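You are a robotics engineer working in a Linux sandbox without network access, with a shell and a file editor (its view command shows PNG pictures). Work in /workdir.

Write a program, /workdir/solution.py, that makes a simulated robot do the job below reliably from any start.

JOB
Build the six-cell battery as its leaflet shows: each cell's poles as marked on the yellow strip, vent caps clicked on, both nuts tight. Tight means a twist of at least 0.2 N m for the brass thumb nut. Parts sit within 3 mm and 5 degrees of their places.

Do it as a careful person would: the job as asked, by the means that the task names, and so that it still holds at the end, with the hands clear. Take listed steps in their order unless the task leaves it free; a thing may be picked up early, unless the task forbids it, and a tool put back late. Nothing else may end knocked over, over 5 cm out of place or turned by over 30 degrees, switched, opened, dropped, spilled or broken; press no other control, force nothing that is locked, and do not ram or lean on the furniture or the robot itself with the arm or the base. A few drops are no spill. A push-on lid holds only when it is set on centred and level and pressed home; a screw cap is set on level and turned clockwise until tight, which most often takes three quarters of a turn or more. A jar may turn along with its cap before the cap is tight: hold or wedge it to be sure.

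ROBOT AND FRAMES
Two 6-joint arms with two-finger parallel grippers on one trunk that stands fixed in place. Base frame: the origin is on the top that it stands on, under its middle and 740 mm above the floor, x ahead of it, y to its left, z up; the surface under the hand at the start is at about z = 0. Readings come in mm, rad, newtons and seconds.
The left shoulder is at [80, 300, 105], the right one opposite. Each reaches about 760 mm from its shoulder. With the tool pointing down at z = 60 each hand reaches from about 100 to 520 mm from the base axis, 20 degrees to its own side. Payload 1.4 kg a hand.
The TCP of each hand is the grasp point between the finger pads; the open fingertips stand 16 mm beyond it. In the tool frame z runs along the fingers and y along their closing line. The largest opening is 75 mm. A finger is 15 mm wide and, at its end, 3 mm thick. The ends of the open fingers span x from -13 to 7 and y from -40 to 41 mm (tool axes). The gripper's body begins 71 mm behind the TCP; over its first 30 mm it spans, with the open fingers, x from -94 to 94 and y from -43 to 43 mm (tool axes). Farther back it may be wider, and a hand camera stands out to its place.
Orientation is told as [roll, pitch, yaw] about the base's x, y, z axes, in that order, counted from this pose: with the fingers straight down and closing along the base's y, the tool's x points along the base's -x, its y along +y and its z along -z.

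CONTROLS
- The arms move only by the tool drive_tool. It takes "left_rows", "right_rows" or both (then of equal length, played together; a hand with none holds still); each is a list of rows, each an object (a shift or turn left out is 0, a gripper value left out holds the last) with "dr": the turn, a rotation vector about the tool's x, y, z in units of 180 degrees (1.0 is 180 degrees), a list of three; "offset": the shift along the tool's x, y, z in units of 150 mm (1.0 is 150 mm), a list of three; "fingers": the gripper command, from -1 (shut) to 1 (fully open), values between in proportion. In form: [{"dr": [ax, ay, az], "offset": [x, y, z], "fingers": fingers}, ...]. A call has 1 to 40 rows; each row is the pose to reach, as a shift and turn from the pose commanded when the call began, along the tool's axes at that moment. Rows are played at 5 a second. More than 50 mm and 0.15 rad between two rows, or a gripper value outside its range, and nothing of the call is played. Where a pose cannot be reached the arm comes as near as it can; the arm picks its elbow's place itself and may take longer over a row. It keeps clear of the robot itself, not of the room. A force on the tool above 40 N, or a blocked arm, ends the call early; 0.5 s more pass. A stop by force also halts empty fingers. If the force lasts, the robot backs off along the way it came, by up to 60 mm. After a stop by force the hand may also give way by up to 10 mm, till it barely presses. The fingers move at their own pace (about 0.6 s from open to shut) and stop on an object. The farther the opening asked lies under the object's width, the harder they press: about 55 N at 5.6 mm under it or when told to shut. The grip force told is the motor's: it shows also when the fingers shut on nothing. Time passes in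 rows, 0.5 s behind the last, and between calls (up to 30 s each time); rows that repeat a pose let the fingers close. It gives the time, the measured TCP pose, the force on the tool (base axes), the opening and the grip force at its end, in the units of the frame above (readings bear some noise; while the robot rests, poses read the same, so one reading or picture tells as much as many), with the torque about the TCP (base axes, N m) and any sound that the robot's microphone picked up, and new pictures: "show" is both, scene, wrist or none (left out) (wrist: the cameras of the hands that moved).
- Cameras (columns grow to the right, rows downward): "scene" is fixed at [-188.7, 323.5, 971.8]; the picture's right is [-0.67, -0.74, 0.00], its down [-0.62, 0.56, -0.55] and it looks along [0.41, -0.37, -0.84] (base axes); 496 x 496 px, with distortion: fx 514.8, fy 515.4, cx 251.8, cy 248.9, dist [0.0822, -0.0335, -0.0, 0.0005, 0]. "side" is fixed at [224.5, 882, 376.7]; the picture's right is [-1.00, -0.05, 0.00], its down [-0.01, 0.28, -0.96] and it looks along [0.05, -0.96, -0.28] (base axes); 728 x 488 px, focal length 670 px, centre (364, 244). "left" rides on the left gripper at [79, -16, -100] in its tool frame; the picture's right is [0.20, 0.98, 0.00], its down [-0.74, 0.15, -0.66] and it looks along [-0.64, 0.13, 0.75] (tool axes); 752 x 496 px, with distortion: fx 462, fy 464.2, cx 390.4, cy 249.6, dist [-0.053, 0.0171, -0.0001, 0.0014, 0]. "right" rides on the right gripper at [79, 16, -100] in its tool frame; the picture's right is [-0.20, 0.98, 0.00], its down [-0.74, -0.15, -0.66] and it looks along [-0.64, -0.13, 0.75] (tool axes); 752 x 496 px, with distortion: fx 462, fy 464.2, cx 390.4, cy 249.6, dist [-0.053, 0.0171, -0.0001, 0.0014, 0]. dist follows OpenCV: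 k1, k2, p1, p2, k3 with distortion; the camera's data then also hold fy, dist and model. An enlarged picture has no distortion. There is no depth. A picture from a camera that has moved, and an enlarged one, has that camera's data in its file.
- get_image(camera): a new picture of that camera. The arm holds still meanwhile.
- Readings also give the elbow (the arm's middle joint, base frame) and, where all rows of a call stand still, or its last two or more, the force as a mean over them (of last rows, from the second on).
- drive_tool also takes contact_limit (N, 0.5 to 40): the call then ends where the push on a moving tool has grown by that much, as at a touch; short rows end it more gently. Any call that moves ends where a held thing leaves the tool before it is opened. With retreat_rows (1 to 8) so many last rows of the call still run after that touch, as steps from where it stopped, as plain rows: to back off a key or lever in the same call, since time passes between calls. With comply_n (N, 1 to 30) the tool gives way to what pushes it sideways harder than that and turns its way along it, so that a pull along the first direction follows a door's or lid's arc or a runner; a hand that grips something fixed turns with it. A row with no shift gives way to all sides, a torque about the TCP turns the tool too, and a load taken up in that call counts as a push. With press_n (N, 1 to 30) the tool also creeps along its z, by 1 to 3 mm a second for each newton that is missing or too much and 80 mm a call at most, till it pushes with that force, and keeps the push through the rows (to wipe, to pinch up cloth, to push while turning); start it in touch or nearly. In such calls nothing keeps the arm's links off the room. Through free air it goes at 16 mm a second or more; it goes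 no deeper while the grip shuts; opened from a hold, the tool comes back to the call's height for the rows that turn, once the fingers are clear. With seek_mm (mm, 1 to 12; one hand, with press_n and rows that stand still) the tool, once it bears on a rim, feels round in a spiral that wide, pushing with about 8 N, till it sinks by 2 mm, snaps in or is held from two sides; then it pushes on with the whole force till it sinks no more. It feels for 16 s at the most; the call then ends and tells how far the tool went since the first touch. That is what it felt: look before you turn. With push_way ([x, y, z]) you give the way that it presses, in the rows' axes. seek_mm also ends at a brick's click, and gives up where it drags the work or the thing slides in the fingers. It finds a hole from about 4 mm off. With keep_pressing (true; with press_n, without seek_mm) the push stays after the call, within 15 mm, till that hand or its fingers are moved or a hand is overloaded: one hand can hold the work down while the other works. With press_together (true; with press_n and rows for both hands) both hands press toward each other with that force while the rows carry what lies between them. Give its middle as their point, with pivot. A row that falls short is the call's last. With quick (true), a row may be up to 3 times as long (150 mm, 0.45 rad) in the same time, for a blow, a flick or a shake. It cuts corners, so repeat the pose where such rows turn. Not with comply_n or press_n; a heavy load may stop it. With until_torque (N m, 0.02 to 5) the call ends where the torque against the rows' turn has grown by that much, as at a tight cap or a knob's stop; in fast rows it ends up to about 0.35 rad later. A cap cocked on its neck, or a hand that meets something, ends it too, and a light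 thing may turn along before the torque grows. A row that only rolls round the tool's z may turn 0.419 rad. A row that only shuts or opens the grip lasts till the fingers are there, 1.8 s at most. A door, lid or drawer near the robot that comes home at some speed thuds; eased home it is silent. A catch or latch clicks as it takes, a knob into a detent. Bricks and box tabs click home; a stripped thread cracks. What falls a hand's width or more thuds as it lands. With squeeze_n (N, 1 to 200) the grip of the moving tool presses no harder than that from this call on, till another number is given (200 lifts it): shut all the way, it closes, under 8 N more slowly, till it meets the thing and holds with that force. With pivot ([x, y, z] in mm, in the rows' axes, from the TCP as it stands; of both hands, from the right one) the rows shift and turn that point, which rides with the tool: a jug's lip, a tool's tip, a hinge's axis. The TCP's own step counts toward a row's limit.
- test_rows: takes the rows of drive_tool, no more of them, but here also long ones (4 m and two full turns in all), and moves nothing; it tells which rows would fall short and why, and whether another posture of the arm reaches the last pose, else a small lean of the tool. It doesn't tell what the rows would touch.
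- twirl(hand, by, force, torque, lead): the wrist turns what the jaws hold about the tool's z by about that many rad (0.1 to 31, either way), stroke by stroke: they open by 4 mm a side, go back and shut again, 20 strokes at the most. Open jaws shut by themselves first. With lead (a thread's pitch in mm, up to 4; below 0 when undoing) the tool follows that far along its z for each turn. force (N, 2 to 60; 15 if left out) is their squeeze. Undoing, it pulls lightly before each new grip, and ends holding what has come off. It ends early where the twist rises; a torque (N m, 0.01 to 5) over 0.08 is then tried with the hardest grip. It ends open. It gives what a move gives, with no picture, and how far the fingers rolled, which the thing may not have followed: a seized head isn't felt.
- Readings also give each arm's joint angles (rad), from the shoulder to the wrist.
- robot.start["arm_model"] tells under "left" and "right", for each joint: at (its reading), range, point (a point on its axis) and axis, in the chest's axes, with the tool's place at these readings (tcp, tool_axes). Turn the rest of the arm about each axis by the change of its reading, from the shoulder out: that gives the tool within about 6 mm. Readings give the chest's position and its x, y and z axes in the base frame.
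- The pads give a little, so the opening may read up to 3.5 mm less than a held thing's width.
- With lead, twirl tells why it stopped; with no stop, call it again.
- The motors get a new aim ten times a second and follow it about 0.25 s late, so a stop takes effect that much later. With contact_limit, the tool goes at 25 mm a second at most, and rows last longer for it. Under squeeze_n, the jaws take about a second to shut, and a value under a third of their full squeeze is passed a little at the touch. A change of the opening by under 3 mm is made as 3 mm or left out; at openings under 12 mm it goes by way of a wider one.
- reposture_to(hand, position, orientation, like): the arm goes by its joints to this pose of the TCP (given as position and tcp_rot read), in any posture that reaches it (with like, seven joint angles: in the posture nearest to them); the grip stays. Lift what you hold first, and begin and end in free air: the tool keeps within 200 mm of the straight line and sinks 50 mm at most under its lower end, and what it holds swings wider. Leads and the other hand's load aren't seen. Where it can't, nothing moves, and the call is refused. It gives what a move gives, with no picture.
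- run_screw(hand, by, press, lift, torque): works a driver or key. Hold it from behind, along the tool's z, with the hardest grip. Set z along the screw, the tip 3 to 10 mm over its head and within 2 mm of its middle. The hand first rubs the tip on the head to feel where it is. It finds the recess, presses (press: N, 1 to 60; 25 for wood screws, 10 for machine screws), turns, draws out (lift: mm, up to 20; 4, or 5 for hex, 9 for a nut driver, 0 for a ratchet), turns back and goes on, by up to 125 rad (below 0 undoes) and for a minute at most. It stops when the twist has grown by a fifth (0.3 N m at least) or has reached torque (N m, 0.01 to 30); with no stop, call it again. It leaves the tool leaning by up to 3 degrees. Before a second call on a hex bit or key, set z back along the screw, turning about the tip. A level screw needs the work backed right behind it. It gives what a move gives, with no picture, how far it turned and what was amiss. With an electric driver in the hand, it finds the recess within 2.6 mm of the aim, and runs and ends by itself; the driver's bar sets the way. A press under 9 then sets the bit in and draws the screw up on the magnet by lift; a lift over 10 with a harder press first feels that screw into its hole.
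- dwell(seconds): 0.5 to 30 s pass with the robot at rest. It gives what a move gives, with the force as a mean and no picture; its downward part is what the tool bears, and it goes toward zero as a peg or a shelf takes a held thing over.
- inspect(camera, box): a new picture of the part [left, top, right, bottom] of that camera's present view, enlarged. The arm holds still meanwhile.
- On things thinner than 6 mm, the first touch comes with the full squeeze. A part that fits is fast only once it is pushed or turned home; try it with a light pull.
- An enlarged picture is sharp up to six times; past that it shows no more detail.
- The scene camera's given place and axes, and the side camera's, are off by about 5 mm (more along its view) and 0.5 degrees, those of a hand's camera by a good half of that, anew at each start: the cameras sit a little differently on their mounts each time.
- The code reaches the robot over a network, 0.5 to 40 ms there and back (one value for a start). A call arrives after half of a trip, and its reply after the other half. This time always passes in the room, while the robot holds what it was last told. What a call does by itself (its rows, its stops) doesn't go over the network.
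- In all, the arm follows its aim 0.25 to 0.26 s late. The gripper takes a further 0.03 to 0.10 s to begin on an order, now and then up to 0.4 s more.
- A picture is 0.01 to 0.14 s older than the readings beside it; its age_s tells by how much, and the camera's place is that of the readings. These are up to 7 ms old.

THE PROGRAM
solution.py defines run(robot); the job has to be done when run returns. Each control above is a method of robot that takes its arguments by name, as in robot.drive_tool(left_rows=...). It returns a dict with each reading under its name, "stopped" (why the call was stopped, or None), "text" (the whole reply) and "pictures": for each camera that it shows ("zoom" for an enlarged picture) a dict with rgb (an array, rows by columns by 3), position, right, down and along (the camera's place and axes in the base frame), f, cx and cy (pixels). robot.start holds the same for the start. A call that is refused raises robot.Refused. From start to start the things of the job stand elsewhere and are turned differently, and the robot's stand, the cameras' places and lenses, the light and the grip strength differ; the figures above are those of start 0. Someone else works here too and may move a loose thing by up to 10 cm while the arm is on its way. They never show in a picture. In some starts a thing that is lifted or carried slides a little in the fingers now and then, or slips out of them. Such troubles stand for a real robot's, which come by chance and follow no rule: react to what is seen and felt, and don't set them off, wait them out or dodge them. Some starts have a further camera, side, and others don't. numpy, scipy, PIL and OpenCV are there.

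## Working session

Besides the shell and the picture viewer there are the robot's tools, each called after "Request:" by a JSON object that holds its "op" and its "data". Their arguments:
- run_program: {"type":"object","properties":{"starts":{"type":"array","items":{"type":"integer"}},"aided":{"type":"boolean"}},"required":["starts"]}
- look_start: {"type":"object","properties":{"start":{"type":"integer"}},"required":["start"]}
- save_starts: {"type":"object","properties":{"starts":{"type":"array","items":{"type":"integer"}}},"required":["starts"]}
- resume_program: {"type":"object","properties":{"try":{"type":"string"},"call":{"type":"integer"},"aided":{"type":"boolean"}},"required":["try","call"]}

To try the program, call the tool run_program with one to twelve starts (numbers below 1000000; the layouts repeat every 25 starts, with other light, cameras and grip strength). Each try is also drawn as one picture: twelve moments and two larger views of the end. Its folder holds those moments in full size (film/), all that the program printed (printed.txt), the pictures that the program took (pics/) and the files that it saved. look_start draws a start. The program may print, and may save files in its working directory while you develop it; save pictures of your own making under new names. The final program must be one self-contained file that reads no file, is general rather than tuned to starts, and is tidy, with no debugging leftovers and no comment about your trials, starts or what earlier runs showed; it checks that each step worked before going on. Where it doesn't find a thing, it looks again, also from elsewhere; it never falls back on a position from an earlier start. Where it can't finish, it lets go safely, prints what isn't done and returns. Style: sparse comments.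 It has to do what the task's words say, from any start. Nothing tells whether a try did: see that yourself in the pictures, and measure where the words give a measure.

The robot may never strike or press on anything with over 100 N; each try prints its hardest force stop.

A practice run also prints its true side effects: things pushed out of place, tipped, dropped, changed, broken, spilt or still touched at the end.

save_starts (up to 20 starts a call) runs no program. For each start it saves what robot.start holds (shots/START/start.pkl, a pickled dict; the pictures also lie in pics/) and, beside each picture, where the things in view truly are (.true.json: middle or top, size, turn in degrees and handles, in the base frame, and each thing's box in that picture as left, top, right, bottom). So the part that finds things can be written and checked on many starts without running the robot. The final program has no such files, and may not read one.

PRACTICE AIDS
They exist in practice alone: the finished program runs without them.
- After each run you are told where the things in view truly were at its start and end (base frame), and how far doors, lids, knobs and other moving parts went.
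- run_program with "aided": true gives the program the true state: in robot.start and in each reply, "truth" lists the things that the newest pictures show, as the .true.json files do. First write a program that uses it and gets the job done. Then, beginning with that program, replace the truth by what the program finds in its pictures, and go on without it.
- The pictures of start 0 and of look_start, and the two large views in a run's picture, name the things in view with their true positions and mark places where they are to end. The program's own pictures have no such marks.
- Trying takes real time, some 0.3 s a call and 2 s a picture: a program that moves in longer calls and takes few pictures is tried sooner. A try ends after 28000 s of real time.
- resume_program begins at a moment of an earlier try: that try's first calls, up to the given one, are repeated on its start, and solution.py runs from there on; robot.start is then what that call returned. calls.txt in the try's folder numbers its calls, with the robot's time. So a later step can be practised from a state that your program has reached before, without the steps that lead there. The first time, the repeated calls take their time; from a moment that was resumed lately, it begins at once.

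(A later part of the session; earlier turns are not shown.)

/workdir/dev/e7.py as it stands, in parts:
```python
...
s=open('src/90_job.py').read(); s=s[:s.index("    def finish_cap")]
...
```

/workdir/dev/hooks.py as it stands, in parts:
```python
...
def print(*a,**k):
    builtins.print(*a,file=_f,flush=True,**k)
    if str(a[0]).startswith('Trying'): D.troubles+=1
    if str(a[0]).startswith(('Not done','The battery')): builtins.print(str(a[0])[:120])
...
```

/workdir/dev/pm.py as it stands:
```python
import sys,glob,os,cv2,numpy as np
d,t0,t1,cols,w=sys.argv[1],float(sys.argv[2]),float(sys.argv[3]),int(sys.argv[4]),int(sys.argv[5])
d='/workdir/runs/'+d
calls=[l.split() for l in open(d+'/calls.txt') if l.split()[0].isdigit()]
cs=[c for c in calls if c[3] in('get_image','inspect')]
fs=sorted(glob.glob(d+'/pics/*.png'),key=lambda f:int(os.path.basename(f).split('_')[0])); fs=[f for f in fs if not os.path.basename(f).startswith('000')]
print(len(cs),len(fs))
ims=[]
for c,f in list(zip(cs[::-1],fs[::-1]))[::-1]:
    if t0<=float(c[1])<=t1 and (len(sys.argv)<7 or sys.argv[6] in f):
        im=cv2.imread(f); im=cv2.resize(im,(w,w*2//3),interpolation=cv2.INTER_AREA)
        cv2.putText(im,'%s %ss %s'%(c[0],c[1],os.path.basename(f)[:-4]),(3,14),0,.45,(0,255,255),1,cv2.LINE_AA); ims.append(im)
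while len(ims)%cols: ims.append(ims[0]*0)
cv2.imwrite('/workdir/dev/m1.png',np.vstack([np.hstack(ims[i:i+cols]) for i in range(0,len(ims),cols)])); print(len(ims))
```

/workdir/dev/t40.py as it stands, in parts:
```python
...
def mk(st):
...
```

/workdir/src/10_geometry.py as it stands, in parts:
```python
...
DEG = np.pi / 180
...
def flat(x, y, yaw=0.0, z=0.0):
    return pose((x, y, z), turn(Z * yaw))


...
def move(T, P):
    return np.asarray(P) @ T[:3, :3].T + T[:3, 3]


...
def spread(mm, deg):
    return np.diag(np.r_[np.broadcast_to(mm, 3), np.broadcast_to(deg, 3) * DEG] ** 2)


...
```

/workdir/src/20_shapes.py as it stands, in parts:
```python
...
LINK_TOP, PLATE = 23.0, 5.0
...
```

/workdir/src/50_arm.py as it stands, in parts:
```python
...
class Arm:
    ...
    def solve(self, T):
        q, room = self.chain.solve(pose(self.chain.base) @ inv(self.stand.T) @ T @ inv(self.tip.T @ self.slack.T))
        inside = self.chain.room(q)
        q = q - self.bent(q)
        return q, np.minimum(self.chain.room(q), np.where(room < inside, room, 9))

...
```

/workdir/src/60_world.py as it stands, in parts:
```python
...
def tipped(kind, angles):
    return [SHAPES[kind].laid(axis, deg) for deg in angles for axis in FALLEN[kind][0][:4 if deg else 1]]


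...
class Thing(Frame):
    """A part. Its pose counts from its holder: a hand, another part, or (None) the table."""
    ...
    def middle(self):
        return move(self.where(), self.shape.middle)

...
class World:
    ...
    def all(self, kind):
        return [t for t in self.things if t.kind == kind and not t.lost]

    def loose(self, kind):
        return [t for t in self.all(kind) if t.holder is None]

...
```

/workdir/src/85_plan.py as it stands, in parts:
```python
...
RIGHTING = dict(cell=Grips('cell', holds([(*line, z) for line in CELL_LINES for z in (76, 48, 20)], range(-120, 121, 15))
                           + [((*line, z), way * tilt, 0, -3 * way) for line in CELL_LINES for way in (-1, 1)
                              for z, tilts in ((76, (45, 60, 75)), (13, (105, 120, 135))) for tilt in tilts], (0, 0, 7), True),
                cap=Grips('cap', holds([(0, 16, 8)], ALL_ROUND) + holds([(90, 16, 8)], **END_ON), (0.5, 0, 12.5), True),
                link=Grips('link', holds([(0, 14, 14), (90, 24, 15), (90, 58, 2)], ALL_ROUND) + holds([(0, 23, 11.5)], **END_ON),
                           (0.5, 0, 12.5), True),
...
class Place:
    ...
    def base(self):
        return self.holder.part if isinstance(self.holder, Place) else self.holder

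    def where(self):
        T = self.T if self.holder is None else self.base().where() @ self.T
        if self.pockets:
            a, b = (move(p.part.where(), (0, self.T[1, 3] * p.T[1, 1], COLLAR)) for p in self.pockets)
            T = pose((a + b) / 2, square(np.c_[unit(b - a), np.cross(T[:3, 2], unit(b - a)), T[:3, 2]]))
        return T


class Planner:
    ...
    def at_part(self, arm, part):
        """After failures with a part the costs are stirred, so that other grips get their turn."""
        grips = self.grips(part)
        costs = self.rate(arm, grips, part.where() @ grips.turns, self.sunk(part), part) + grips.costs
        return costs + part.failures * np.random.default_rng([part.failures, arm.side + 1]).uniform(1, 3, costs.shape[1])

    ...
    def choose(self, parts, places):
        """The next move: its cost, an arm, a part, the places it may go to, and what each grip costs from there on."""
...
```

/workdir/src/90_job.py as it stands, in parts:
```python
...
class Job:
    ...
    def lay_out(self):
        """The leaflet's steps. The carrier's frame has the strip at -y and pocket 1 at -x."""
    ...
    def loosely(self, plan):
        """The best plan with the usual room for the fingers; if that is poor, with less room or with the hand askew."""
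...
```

Request:
{"op": "run_program", "data": {"starts": [317,275,279,285,287,299]}}

```text
start 317: the program ran to its end; ended at 1910 s after 1130 calls; force stops 0; side effects: none; picture: runs/057_start317/film.png
truly, at the start (base frame, mm): blue cell carrier middle [250.0, -32.0, 72.0], turned -177.0 degrees; wet cell middle [125.0, -177.0, 53.0], turned -89.0 degrees; wet cell middle [339.0, 181.0, 53.0], turned -64.0 degrees; wet cell middle [268.0, 88.0, 53.0], turned -21.0 degrees; wet cell middle [52.0, 94.0, 53.0], turned -26.0 degrees; wet cell middle [302.0, -227.0, 53.0], turned 174.0 degrees; wet cell middle [481.0, 163.0, 53.0], turned 77.0 degrees; cell link middle [132.0, -561.0, 12.0], turned -174.0 degrees; cell link middle [420.0, -445.0, 12.0], turned -108.0 degrees; cell link middle [330.0, -129.0, 12.0], turned -106.0 degrees; cell link middle [307.0, -459.0, 12.0], turned -162.0 degrees; cell link middle [206.0, -247.0, 12.0], turned -78.0 degrees; clear cover middle [468.0, -43.0, 20.0], turned 90.0 degrees; vent cap middle [466.0, -482.0, 8.0], turned -56.0 degrees; vent cap middle [396.0, -324.0, 8.0], turned 43.0 degrees; vent cap middle [52.0, -442.0, 8.0], turned -82.0 degrees
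truly, at the end (base frame, mm): blue cell carrier middle [250.0, -32.0, 72.0], turned -177.0 degrees; wet cell middle [313.0, -29.0, 61.0], turned 3.0 degrees; wet cell middle [188.0, -36.0, 60.0], turned -177.0 degrees; wet cell middle [146.0, -39.0, 60.0], turned 3.0 degrees; wet cell middle [355.0, -26.0, 61.0], turned -177.0 degrees; wet cell middle [271.0, -31.0, 60.0], turned -176.0 degrees; wet cell middle [230.0, -33.0, 60.0], turned 3.0 degrees; cell link middle [290.0, -13.0, 112.0], turned 3.0 degrees; cell link middle [208.0, -17.0, 112.0], turned 3.0 degrees; cell link middle [168.0, -55.0, 112.0], turned -177.0 degrees; cell link middle [334.0, -45.0, 113.0], turned -177.0 degrees; cell link middle [252.0, -50.0, 112.0], turned -177.0 degrees; clear cover middle [249.0, -33.0, 144.0], turned -177.0 degrees; vent cap middle [188.0, -36.0, 106.0], turned 63.0 degrees; vent cap middle [146.0, -39.0, 106.0], turned 139.0 degrees; vent cap middle [355.0, -26.0, 106.0], turned -137.0 degrees
Trying again: the left arm was stopped: stopped in row 6 (left hand): the held thing left the tool; the commanded pose is now the measured one
Trying again: the right arm was stopped: stopped in row 7 (right hand): the held thing left the tool; the commanded pose is now the measured one
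Trying again: the right arm was stopped: stopped in row 13 (right hand): the held thing left the tool; the commanded pose is now the measured one
Trying again: the link does not lie as it did
The battery is built.

start 275: the program ran to its end; ended at 1606 s after 921 calls; force stops 0; side effects: none; picture: runs/057_start275/film.png
truly, at the start (base frame, mm): blue cell carrier middle [319.0, -90.0, 72.0], turned 93.0 degrees; wet cell middle [367.0, 122.0, 53.0], turned -175.0 degrees; wet cell middle [129.0, 196.0, 53.0], turned 57.0 degrees; wet cell middle [242.0, 135.0, 53.0], turned -40.0 degrees; wet cell middle [269.0, 217.0, 53.0], turned 35.0 degrees; wet cell middle [416.0, 308.0, 53.0], turned -20.0 degrees; wet cell middle [482.0, 232.0, 53.0], turned 43.0 degrees; cell link middle [535.0, -393.0, 12.0], turned -148.0 degrees; cell link middle [227.0, -106.0, 12.0], turned -152.0 degrees; cell link middle [445.0, -243.0, 12.0], turned -75.0 degrees; cell link middle [163.0, -200.0, 12.0], turned -176.0 degrees; cell link middle [272.0, -395.0, 12.0], turned 106.0 degrees; clear cover middle [484.0, -23.0, 20.0], turned -89.0 degrees; vent cap middle [103.0, -143.0, 8.0], turned -5.0 degrees; vent cap middle [246.0, -461.0, 8.0], turned 118.0 degrees; vent cap middle [565.0, -313.0, 8.0], turned 145.0 degrees
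truly, at the end (base frame, mm): blue cell carrier middle [319.0, -90.0, 72.0], turned 93.0 degrees; wet cell middle [321.0, -111.0, 61.0], turned 93.0 degrees; wet cell middle [318.0, -70.0, 60.0], turned -87.0 degrees; wet cell middle [314.0, 14.0, 61.0], turned -88.0 degrees; wet cell middle [316.0, -27.0, 61.0], turned 93.0 degrees; wet cell middle [324.0, -195.0, 60.0], turned 92.0 degrees; wet cell middle [322.0, -153.0, 60.0], turned -87.0 degrees; cell link middle [298.0, -7.0, 113.0], turned -86.0 degrees; cell link middle [334.0, -47.0, 112.0], turned -87.0 degrees; cell link middle [306.0, -175.0, 112.0], turned 93.0 degrees; cell link middle [339.0, -131.0, 112.0], turned -88.0 degrees; cell link middle [301.0, -91.0, 113.0], turned -86.0 degrees; clear cover middle [320.0, -90.0, 144.0], turned -87.0 degrees; vent cap middle [318.0, -70.0, 106.0], turned -121.0 degrees; vent cap middle [324.0, -195.0, 106.0], turned -151.0 degrees; vent cap middle [322.0, -153.0, 106.0], turned 142.0 degrees
Trying again: the nut is not under the hand
The battery is built.

start 279: the program ran to its end; ended at 977 s after 548 calls; force stops 0; side effects: none; picture: runs/057_start279/film.png
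truly, at the start (base frame, mm): blue cell carrier middle [354.0, -104.0, 72.0], turned -88.0 degrees; wet cell middle [324.0, 335.0, 53.0], turned 72.0 degrees; wet cell middle [407.0, 152.0, 53.0], turned 16.0 degrees; wet cell middle [498.0, 184.0, 53.0], turned -38.0 degrees; wet cell middle [198.0, -3.0, 53.0], turned 17.0 degrees; wet cell middle [561.0, 268.0, 53.0], turned -20.0 degrees; wet cell middle [459.0, 268.0, 53.0], turned -78.0 degrees; cell link middle [448.0, -281.0, 12.0], turned -41.0 degrees; cell link middle [188.0, -490.0, 12.0], turned -7.0 degrees; cell link middle [576.0, -453.0, 12.0], turned -4.0 degrees; cell link middle [121.0, -41.0, 12.0], turned -160.0 degrees; cell link middle [140.0, -184.0, 12.0], turned -57.0 degrees; clear cover middle [467.0, -62.0, 20.0], turned -88.0 degrees; vent cap middle [528.0, -411.0, 8.0], turned 92.0 degrees; vent cap middle [231.0, -305.0, 8.0], turned 39.0 degrees; vent cap middle [484.0, -389.0, 8.0], turned -143.0 degrees
truly, at the end (base frame, mm): blue cell carrier middle [354.0, -104.0, 72.0], turned -88.0 degrees; wet cell middle [355.0, -167.0, 61.0], turned -88.0 degrees; wet cell middle [352.0, -42.0, 61.0], turned 92.0 degrees; wet cell middle [357.0, -209.0, 61.0], turned 92.0 degrees; wet cell middle [350.0, 1.0, 61.0], turned -88.0 degrees; wet cell middle [354.0, -125.0, 61.0], turned 92.0 degrees; wet cell middle [353.0, -83.0, 61.0], turned -88.0 degrees; cell link middle [448.0, -281.0, 12.0], turned -41.0 degrees; cell link middle [188.0, -490.0, 12.0], turned -7.0 degrees; cell link middle [576.0, -453.0, 12.0], turned -4.0 degrees; cell link middle [121.0, -41.0, 12.0], turned -160.0 degrees; cell link middle [140.0, -184.0, 12.0], turned -57.0 degrees; clear cover middle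 [467.0, -62.0, 20.0], turned -88.0 degrees; vent cap middle [354.0, -125.0, 106.0], turned 160.0 degrees; vent cap middle [357.0, -209.0, 106.0], turned 101.0 degrees; vent cap middle [450.0, -114.0, 16.0], turned -85.0 degrees
Trying again: the right arm was stopped: stopped in row 6 (right hand): the held thing left the tool; the commanded pose is now the measured one
Trying again: the left arm was stopped: stopped in row 8 (left hand): the held thing left the tool; the commanded pose is now the measured one
Trying again: the right arm was stopped: stopped in row 13 (right hand): the held thing left the tool; the commanded pose is now the measured one
Trying again: no cap can be brought to its place
Trying again: no cap can be brought to its place
Trying again: no cap can be brought to its place
Trying again: no cap can be brought to its place
Trying again: no cap can be brought to its place
Trying again: no cap can be brought to its place
Trying again: no cap can be brought to its place
Trying again: no cap can be brought to its place
Trying again: no cap can be brought to its place
Trying again: no cap can be brought to its place
Trying again: no cap can be brought to its place
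Trying again: no cap can be brought to its place
Trying again: no cap can be brought to its place
Trying again: no cap can be brought to its place
Giving up: no cap can be brought to its place
Not done: vent cap 1 is not in place; link 1-2 is not in place; link 3-4 is not in place; link 5-6 is not in place; link 2-3 is not in place; link 4-5 is not in place; the cover is not in place; thumb nut 1 is not in place; thumb nut 2 is not in place; thumb nut 1 is not tight; thumb nut 2 is not tight

start 285: the program ran to its end; ended at 1755 s after 1059 calls; force stops 0; side effects: none; picture: runs/057_start285/film.png
truly, at the start (base frame, mm): blue cell carrier middle [345.0, -23.0, 72.0], turned -90.0 degrees; wet cell middle [41.0, 137.0, 53.0], turned -130.0 degrees; wet cell middle [160.0, -16.0, 53.0], turned -58.0 degrees; wet cell middle [239.0, 5.0, 53.0], turned -126.0 degrees; wet cell middle [544.0, 210.0, 53.0], turned -135.0 degrees; wet cell middle [300.0, 334.0, 53.0], turned 84.0 degrees; wet cell middle [399.0, 397.0, 53.0], turned -142.0 degrees; cell link middle [400.0, -389.0, 12.0], turned 54.0 degrees; cell link middle [245.0, -302.0, 12.0], turned -168.0 degrees; cell link middle [339.0, -221.0, 12.0], turned 143.0 degrees; cell link middle [586.0, -357.0, 12.0], turned -59.0 degrees; cell link middle [403.0, -298.0, 12.0], turned -178.0 degrees; clear cover middle [434.0, -28.0, 20.0], turned -90.0 degrees; vent cap middle [394.0, -226.0, 8.0], turned 100.0 degrees; vent cap middle [172.0, -413.0, 8.0], turned -127.0 degrees; vent cap middle [349.0, -362.0, 8.0], turned 148.0 degrees
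truly, at the end (base frame, mm): blue cell carrier middle [345.0, -22.0, 72.0], turned -90.0 degrees; wet cell middle [345.0, 82.0, 60.0], turned -90.0 degrees; wet cell middle [345.0, -85.0, 60.0], turned -90.0 degrees; wet cell middle [345.0, -2.0, 60.0], turned -90.0 degrees; wet cell middle [345.0, 40.0, 60.0], turned 90.0 degrees; wet cell middle [345.0, -128.0, 60.0], turned 90.0 degrees; wet cell middle [345.0, -44.0, 60.0], turned 90.0 degrees; cell link middle [363.0, 62.0, 112.0], turned -90.0 degrees; cell link middle [327.0, -64.0, 112.0], turned -89.0 degrees; cell link middle [363.0, -22.0, 112.0], turned -91.0 degrees; cell link middle [327.0, 19.0, 112.0], turned 91.0 degrees; cell link middle [363.0, -106.0, 112.0], turned -90.0 degrees; clear cover middle [345.0, -23.0, 144.0], turned -90.0 degrees; vent cap middle [345.0, -128.0, 106.0], turned 77.0 degrees; vent cap middle [345.0, -44.0, 106.0], turned -31.0 degrees; vent cap middle [345.0, -85.0, 106.0], turned -180.0 degrees
Trying again: the fingers did not get round the link
Trying again: the right arm was stopped: stopped in row 6 (right hand): the held thing left the tool; the commanded pose is now the measured one
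The battery is built.

start 287: the program ran to its end; ended at 1961 s after 1082 calls; force stops 2, the hardest at 44 N; side effects: none; picture: runs/057_start287/film.png
truly, at the start (base frame, mm): blue cell carrier middle [284.0, -33.0, 72.0], turned -92.0 degrees; wet cell middle [196.0, 225.0, 53.0], turned 67.0 degrees; wet cell middle [231.0, 322.0, 53.0], turned 85.0 degrees; wet cell middle [182.0, 1.0, 53.0], turned -10.0 degrees; wet cell middle [355.0, 392.0, 53.0], turned 165.0 degrees; wet cell middle [442.0, 200.0, 53.0], turned 2.0 degrees; wet cell middle [267.0, 252.0, 53.0], turned -179.0 degrees; cell link middle [279.0, -306.0, 12.0], turned -145.0 degrees; cell link middle [214.0, -79.0, 12.0], turned -86.0 degrees; cell link middle [63.0, -142.0, 12.0], turned 85.0 degrees; cell link middle [196.0, -387.0, 12.0], turned -140.0 degrees; cell link middle [122.0, -101.0, 12.0], turned -81.0 degrees; clear cover middle [424.0, -22.0, 20.0], turned -87.0 degrees; vent cap middle [204.0, -189.0, 8.0], turned -55.0 degrees; vent cap middle [160.0, -145.0, 8.0], turned -13.0 degrees; vent cap middle [-10.0, -291.0, 8.0], turned 13.0 degrees
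truly, at the end (base frame, mm): blue cell carrier middle [284.0, -33.0, 72.0], turned -92.0 degrees; wet cell middle [288.0, 72.0, 61.0], turned -92.0 degrees; wet cell middle [282.0, -96.0, 60.0], turned -92.0 degrees; wet cell middle [286.0, 30.0, 60.0], turned 87.0 degrees; wet cell middle [280.0, -138.0, 60.0], turned 88.0 degrees; wet cell middle [285.0, -12.0, 60.0], turned -92.0 degrees; cell link middle [298.0, -118.0, 112.0], turned -92.0 degrees; cell link middle [268.0, 10.0, 112.0], turned -92.0 degrees; cell link middle [301.0, -33.0, 112.0], turned -93.0 degrees; cell link middle [305.0, 51.0, 112.0], turned -92.0 degrees; clear cover middle [285.0, -34.0, 144.0], turned -92.0 degrees; vent cap middle [285.0, -12.0, 106.0], turned -148.0 degrees; vent cap middle [286.0, 30.0, 106.0], turned 44.0 degrees; vent cap middle [280.0, -138.0, 106.0], turned -107.0 degrees; vent cap middle [283.0, -54.0, 106.0], turned -171.0 degrees; vent cap middle [282.0, -96.0, 106.0], turned -71.0 degrees
Trying again: the left arm was stopped: stopped in row 6 (left hand): the held thing left the tool; the commanded pose is now the measured one
Trying again: the left arm was stopped: stopped in row 8 (left hand): the force on the tool passed its limit at 42 N (the readings are from after the stop); the commanded pose is now the measured one
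Trying again: the cell was not seen well
Trying again: the left arm was stopped: stopped in row 8 (left hand): the force on the tool passed its limit at 44 N (the readings are from after the stop); the commanded pose is now the measured one
Trying again: the cap does not lie as it did
Trying again: the link is not under the hand
The battery is built.

start 299: the program ran to its end; ended at 2358 s after 1220 calls; force stops 2, the hardest at 41 N; side effects: none; picture: runs/057_start299/film.png
truly, at the start (base frame, mm): blue cell carrier middle [320.0, -213.0, 72.0], turned -91.0 degrees; wet cell middle [163.0, -24.0, 53.0], turned 58.0 degrees; wet cell middle [248.0, 271.0, 53.0], turned -76.0 degrees; wet cell middle [340.0, 139.0, 53.0], turned -156.0 degrees; wet cell middle [504.0, 205.0, 53.0], turned -84.0 degrees; wet cell middle [430.0, 120.0, 53.0], turned 35.0 degrees; wet cell middle [285.0, 32.0, 53.0], turned -143.0 degrees; cell link middle [317.0, -600.0, 12.0], turned -19.0 degrees; cell link middle [200.0, -436.0, 12.0], turned 80.0 degrees; cell link middle [48.0, -447.0, 12.0], turned -132.0 degrees; cell link middle [473.0, -400.0, 12.0], turned 120.0 degrees; cell link middle [211.0, -361.0, 12.0], turned 147.0 degrees; clear cover middle [470.0, -173.0, 20.0], turned -89.0 degrees; vent cap middle [234.0, -217.0, 8.0], turned -101.0 degrees; vent cap middle [158.0, -229.0, 8.0], turned -44.0 degrees; vent cap middle [434.0, -456.0, 8.0], turned 38.0 degrees
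truly, at the end (base frame, mm): blue cell carrier middle [320.0, -213.0, 72.0], turned -91.0 degrees; wet cell middle [320.0, -276.0, 60.0], turned -91.0 degrees; wet cell middle [320.0, -318.0, 60.0], turned 89.0 degrees; wet cell middle [320.0, -192.0, 60.0], turned -91.0 degrees; wet cell middle [320.0, -234.0, 60.0], turned 89.0 degrees; wet cell middle [320.0, -149.0, 61.0], turned 89.0 degrees; wet cell middle [321.0, -108.0, 61.0], turned -91.0 degrees; cell link middle [302.0, -254.0, 112.0], turned 90.0 degrees; cell link middle [337.0, -213.0, 112.0], turned -90.0 degrees; cell link middle [337.0, -297.0, 112.0], turned -90.0 degrees; cell link middle [337.0, -129.0, 113.0], turned -91.0 degrees; cell link middle [302.0, -170.0, 112.0], turned 90.0 degrees; clear cover middle [321.0, -214.0, 144.0], turned -91.0 degrees; vent cap middle [321.0, -108.0, 106.0], turned -58.0 degrees; vent cap middle [320.0, -234.0, 106.0], turned -47.0 degrees; vent cap middle [320.0, -276.0, 106.0], turned 34.0 degrees
Trying again: the left arm was stopped: stopped in row 5 (left hand): the held thing left the tool; the commanded pose is now the measured one
Trying again: the left arm was stopped: stopped in row 5 (left hand): the force on the tool passed its limit at 40 N (the readings are from after the stop); the commanded pose is now the measured one
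Trying again: the fingers did not get round the cell
Trying again: the fingers did not get round the cell
Trying again: the fingers did not get round the cell
Trying again: the left arm was stopped: stopped in row 2 (left hand): the force on the tool passed its limit at 41 N (the readings are from after the stop); the commanded pose is now the measured one
Trying again: the fingers did not get round the cell
Trying again: the left arm was stopped: stopped in row 6 (left hand): the held thing left the tool; the commanded pose is now the measured one
Trying again: the left arm was stopped: stopped in row 6 (left hand): the held thing left the tool; the commanded pose is now the measured one
Trying again: the left arm was stopped: stopped in row 9 (left hand): the held thing left the tool; the commanded pose is now the measured one
Trying again: the link does not lie as it did
Trying again: the link is not under the hand
The battery is built.
```

```bash
cd /workdir && rm -rf bak/src_n; cp -r src bak/src_n; cp solution.py bak/solution_057.py; python3 dev/pm.py 057_start279 905 977 4 470 && cp dev/m1.png dev/m2.png; for s in 287 299; do grep -n -i "stop\|force" runs/057_start$s/calls.txt | head; head -3 runs/057_start$s/calls.txt; done; python3 - <<'EOF'
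import cv2,numpy as np,glob,os
ims=[]
for st in (317,275,279,285,287,299):
    d=f'/workdir/runs/057_start{st}'
    fs=sorted(glob.glob(d+'/pics/*.png'),key=lambda f:int(os.path.basename(f).split('_')[0])); fs=[f for f in fs if 'zoom' not in f and 'scene' not in f]
    a=cv2.imread(sorted(glob.glob(d+'/film/*.png'))[-1]); a=cv2.resize(a[:,120:520],(400,400))
    b=cv2.resize(cv2.imread(fs[-3]),(600,400),interpolation=cv2.INTER_AREA)
    im=np.hstack([a,b]); cv2.putText(im,str(st),(5,25),0,.9,(0,255,255),2); ims.append(im)
cv2.imwrite('/workdir/dev/m4.png',np.vstack([np.hstack(ims[i:i+2]) for i in (0,2,4)]))
EOF
grep -n "def cover" -A16 src/20_shapes.py
```

```text
180 180
16
1 2.8 s drive_tool
2 4.5 s drive_tool
3 4.6 s get_image
1 2.9 s drive_tool
2 4.7 s drive_tool
3 4.7 s get_image
206:def cover_shape():
207-    s = Shape(3.0)
208-    s.box((-49.8, -7.5, 24), (49.8, 7.5, 40), BLACK, 2.0)
209-    for k in (-1, 1):
210-        s.box((36.2 * k, -7.4, PLATE - 1), (49.8 * k, 7.4, 25), BLACK, 1.0, [Z, -Z])
211-        s.disc((STUD * k, 0, PLATE), 4.2, Z, CLEAR, -2, hole=True)
212-    s.step = 7.0
213-    s.box((-156, -28, 0), (156, 28, PLATE), CLEAR)
214-    return s.done((0, 0, 27))
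215-
216-
217-def leaflet_shape():
218-    s = Shape(10.0)
219-    s.box((0, -215.5, 0), (2, 215.5, 305), PAPER)
220-    s.done((0, 0, 152))
221-    s.hull[0, 3] = s.hi[0] = 90  # its prop
222-    return s
```

View /workdir/dev/m4.png

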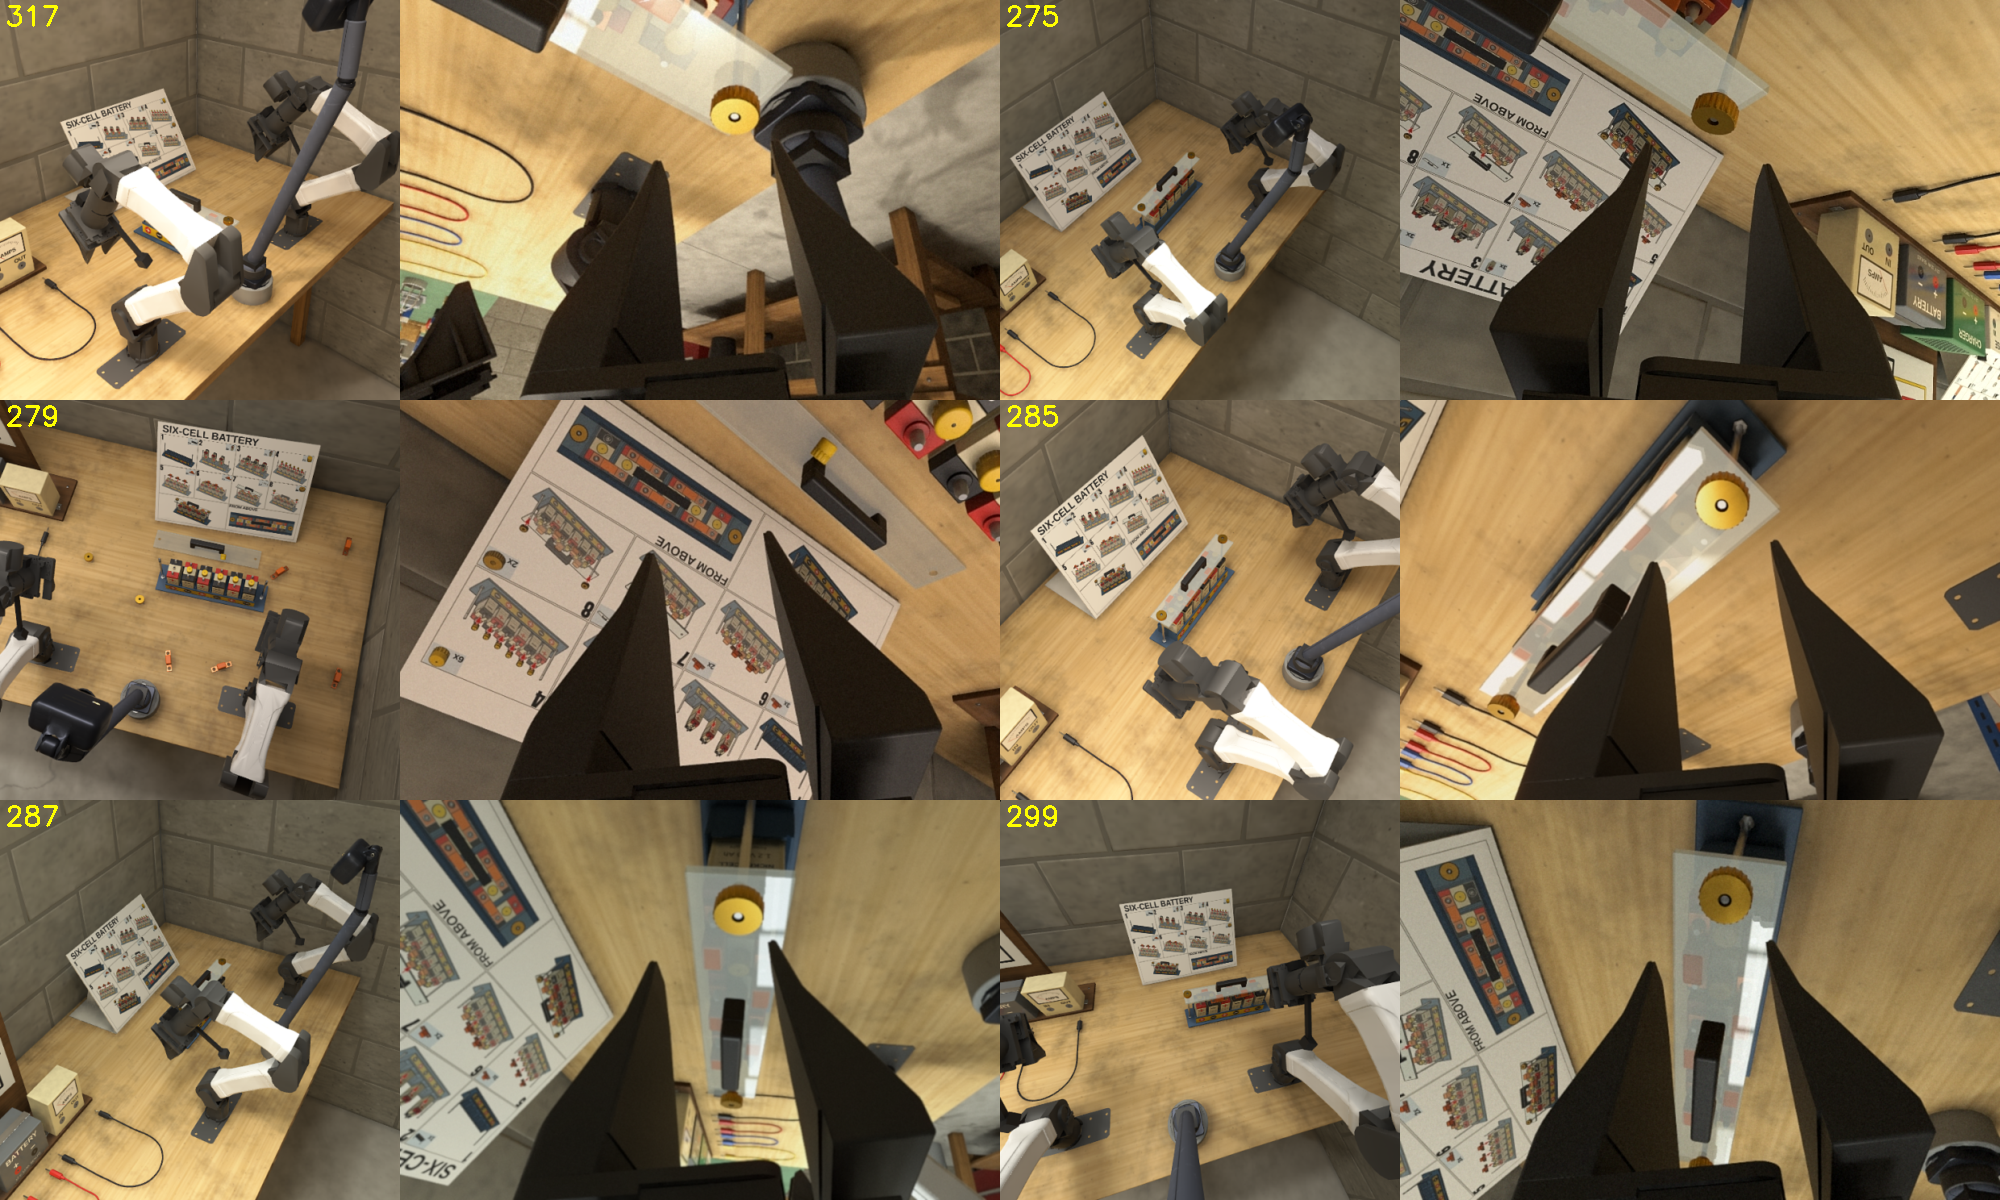

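View /workdir/dev/m2.png

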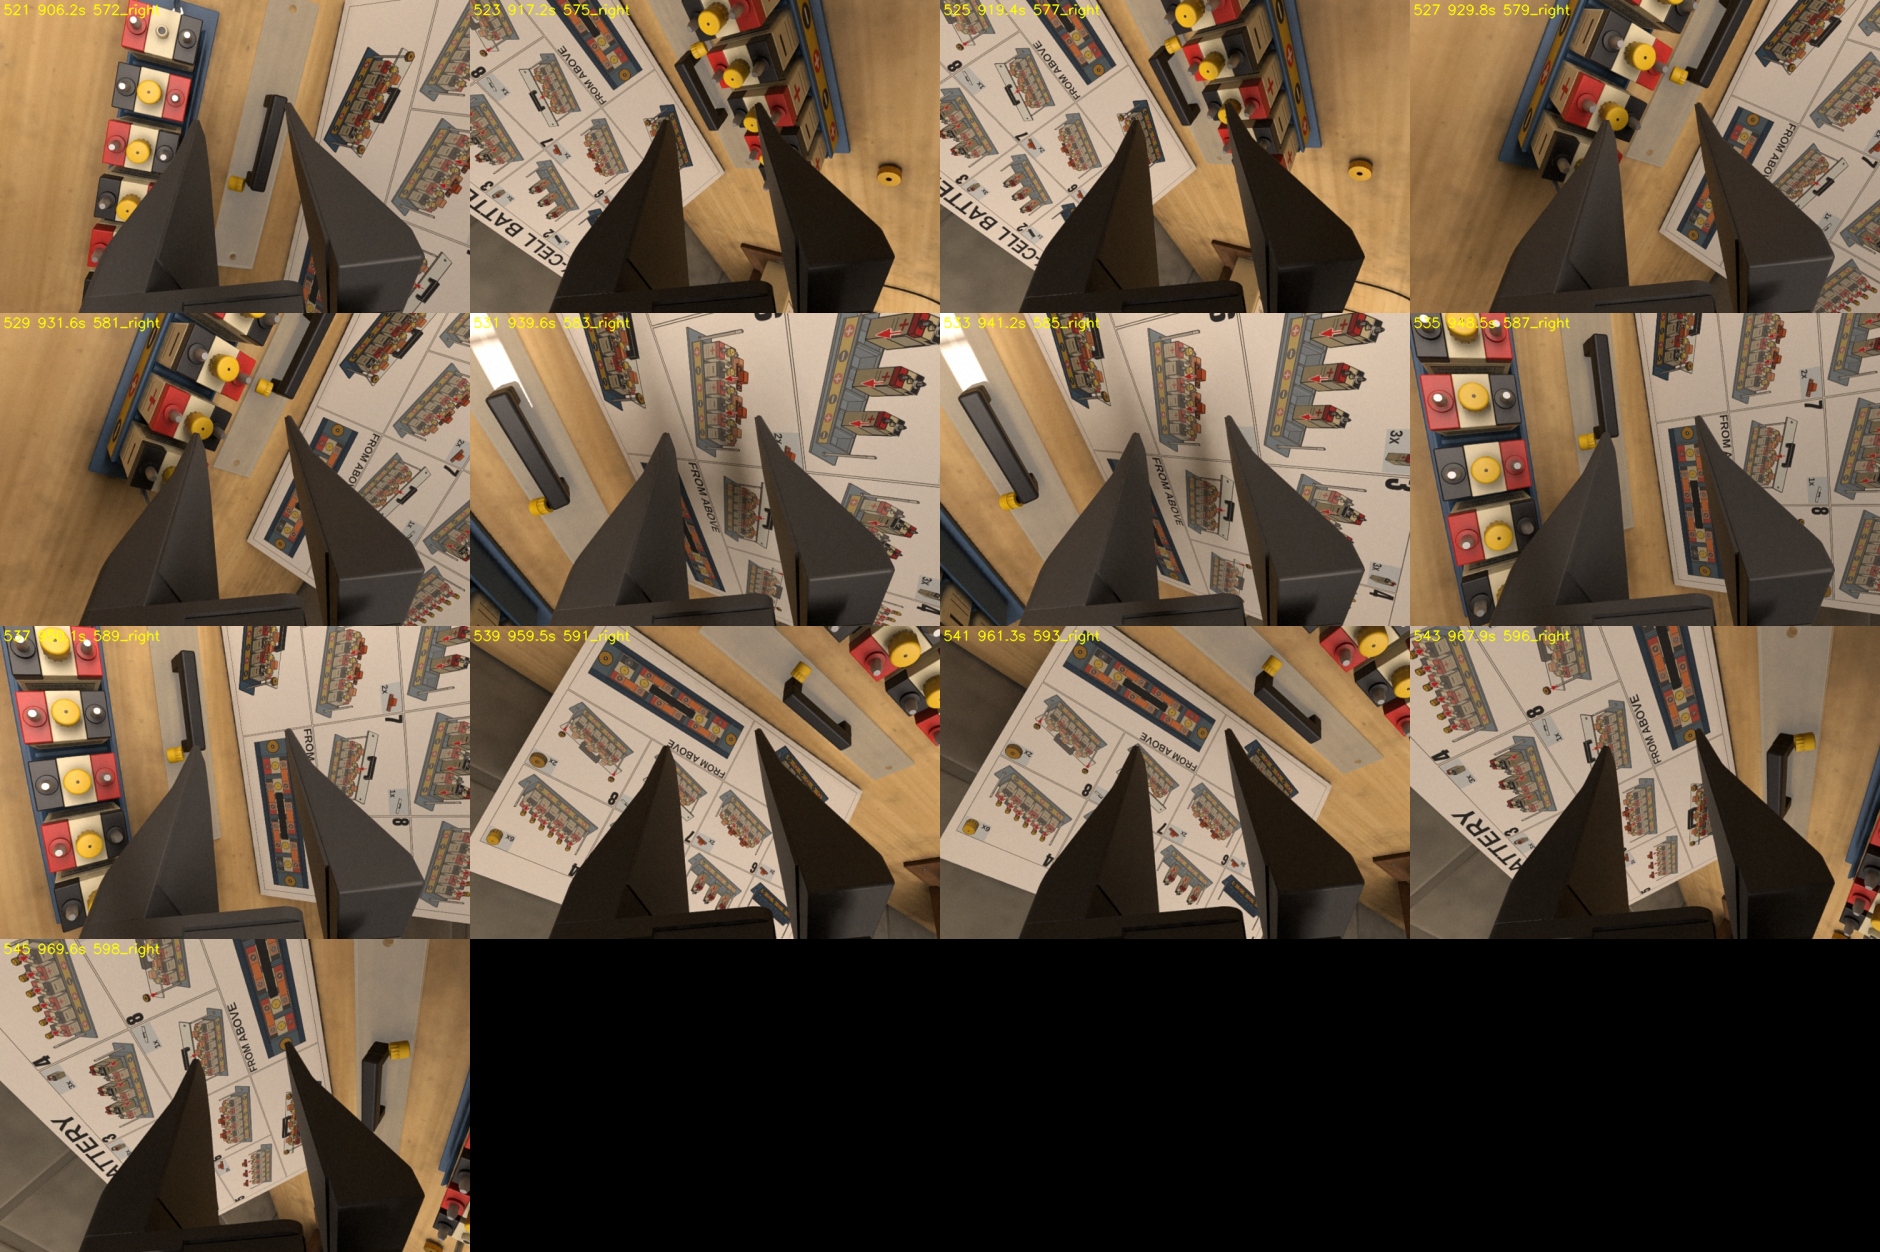

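```bash
cd /workdir && export OMP_NUM_THREADS=1 && cat > dev/t96.py <<'EOF'
from t40 import *
job=mk(4); W=job.world; P=job.planner; W.strip=9; W.marks[0]=9*(-1)**np.arange(6); job.rig.view_from_above=lambda *a,**k:None; job.lay_out()
print([(t.kind,t.middle()[:2].round().tolist()) for t in W.things if t.kind in('leaflet','cover','carrier')], W.all('cover')[0].where()[:3,3], PLATE)
for l in job.steps[:3]:
    for k in l:
        if k.name=='vent cap 1': continue
        t=(W.loose(k.kind) or [None])[0]
        if t is None: t=Thing(job.belief,k.kind,np.eye(4),spread(1,1)); W.things.append(t)
        t.holder=k.base(); t.T=k.T.copy(); k.part=t
part=Thing(job.belief,'cap',np.eye(4),spread(1,1)); W.things.append(part)
rest=tipped('cap',[90])[0]; g=RIGHTING['cap']
for yaw in (5,185):
  for z in (12,16):
    T=flat(0,0,yaw*DEG)@rest; T[:3,3]+=np.array([450,-114,z])-move(T,part.shape.middle); part.T=T
    print('yaw',yaw,'z',z,T[:3,2])
    for spare in (8,4,1):
        P.spare=spare; print(spare,[(np.isfinite(c:=P.at_part(a,part)).sum(),c.min().round(1)) for a in job.rig.arms])
    if z==16:
      for arm in job.rig.arms:
        tools=((T@g.turns)[:,None]@g.poses).reshape(-1,4,4); w=np.tile(g.widths,len(g.turns)); Q,room=arm.solve(tools); ok=(room>0.06)&(abs(tools[:,2,1])<.72)&(tools[:,2,2]<-.2)
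        gaps=job.space.gaps(arm,Q[ok],w[ok]+4,skip=part); names=['own','table','wall','clut','arm']
        for i in np.argsort(-gaps.min(1))[:3]: print('  ',arm.name,gaps[i].round().astype(int),tools[ok][i][:3,2].round(2),tools[ok][i][:3,1].round(2))
t=time.time(); r=job.loosely(lambda:P.choose([part],job.steps[2][:1])); print(r[0],time.time()-t)
EOF
PYTHONPATH=$PYTHONPATH:dev timeout 120 python3 dev/t96.py; for s in 287 299; do python3 - <<EOF
import cv2
im=cv2.imread('/workdir/runs/057_start$s/film.png')[:600]; cv2.imwrite('/workdir/dev/f$s.png',im)
EOF
done; python3 dev/pm.py 057_start287 90 330 8 240 left && cp dev/m1.png dev/m2.png; python3 dev/pm.py 057_start299 90 330 8 240 left
```

```text
[('leaflet', [621.0, -113.0]), ('carrier', [354.0, -104.0]), ('cover', [467.0, -62.0])] [467. -62.   0.] 5.0
yaw 5 z 12 [1.   0.09 0.  ]
8 [(np.int64(0), np.float64(inf)), (np.int64(0), np.float64(inf))]
4 [(np.int64(0), np.float64(inf)), (np.int64(2), np.float64(17.8))]
1 [(np.int64(0), np.float64(inf)), (np.int64(24), np.float64(12.2))]
yaw 5 z 16 [1.   0.09 0.  ]
8 [(np.int64(0), np.float64(inf)), (np.int64(0), np.float64(inf))]
4 [(np.int64(0), np.float64(inf)), (np.int64(4), np.float64(15.7))]
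1 [(np.int64(0), np.float64(inf)), (np.int64(31), np.float64(11.8))]
   left [40 15 40 40 40 40 15 22 14 40 17 21 40 40 40 40 -5 38 34 38 40 40] [ 0.06 -0.67 -0.74] [1.   0.09 0.  ]
   left [40 15 40 40 40 40 15 22 14 40 17 21 40 40 40 40 -5 38 34 38 40 40] [ 0.06 -0.67 -0.74] [1.   0.09 0.  ]
   left [40 15 40 40 40 40 15 22 14 40 17 21 40 40 40 40 -5 38 34 38 40 40] [ 0.06 -0.67 -0.74] [1.   0.09 0.  ]
   right [40  8 40 40 40 36 16 40 40 21 40 40 22 14 40 40 -1 40 40 40 40 40] [-0.06  0.67 -0.74] [1.   0.09 0.  ]
   right [40  8 40 40 40 36 16 40 40 21 40 40 22 14 40 40 -1 40 40 40 40 40] [-0.06  0.67 -0.74] [1.   0.09 0.  ]
   right [40 12 40 40 40 40 17 40 40 21 40 37 22 25 40 40 -2 40 40 40 40 40] [-0.05  0.59 -0.81] [1.   0.09 0.  ]
yaw 185 z 12 [-1.   -0.09  0.  ]
8 [(np.int64(0), np.float64(inf)), (np.int64(0), np.float64(inf))]
4 [(np.int64(0), np.float64(inf)), (np.int64(9), np.float64(17.4))]
1 [(np.int64(0), np.float64(inf)), (np.int64(24), np.float64(11.1))]
yaw 185 z 16 [-1.   -0.09  0.  ]
8 [(np.int64(0), np.float64(inf)), (np.int64(0), np.float64(inf))]
4 [(np.int64(0), np.float64(inf)), (np.int64(13), np.float64(15.6))]
1 [(np.int64(4), np.float64(25.2)), (np.int64(33), np.float64(10.6))]
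   left [40 15 40 40 40 40 15 21 14 40 17 21 40 40 40 40 -5 38 33 38 40 40] [ 0.06 -0.67 -0.74] [1.   0.09 0.  ]
   left [40 15 40 40 40 40 15 21 14 40 17 21 40 40 40 40 -5 38 33 38 40 40] [ 0.06 -0.67 -0.74] [ 1.    0.09 -0.  ]
   left [40 15 40 40 40 40 15 21 14 40 17 21 40 40 40 40 -5 38 33 38 40 40] [ 0.06 -0.67 -0.74] [ 1.    0.09 -0.  ]
   right [40  8 40 40 40 36 16 40 40 21 40 40 21 13 40 40 -1 40 40 40 40 40] [-0.06  0.67 -0.74] [ 1.    0.09 -0.  ]
   right [40  8 40 40 40 36 16 40 40 21 40 40 21 13 40 40 -1 40 40 40 40 40] [-0.06  0.67 -0.74] [ 1.    0.09 -0.  ]
   right [40 12 40 40 40 40 17 40 40 20 40 37 22 25 40 40 -2 40 40 40 40 40] [-0.05  0.59 -0.81] [ 1.    0.09 -0.  ]
14.859189471060255 12.003119468688965
284 284
32
297 297
24
```

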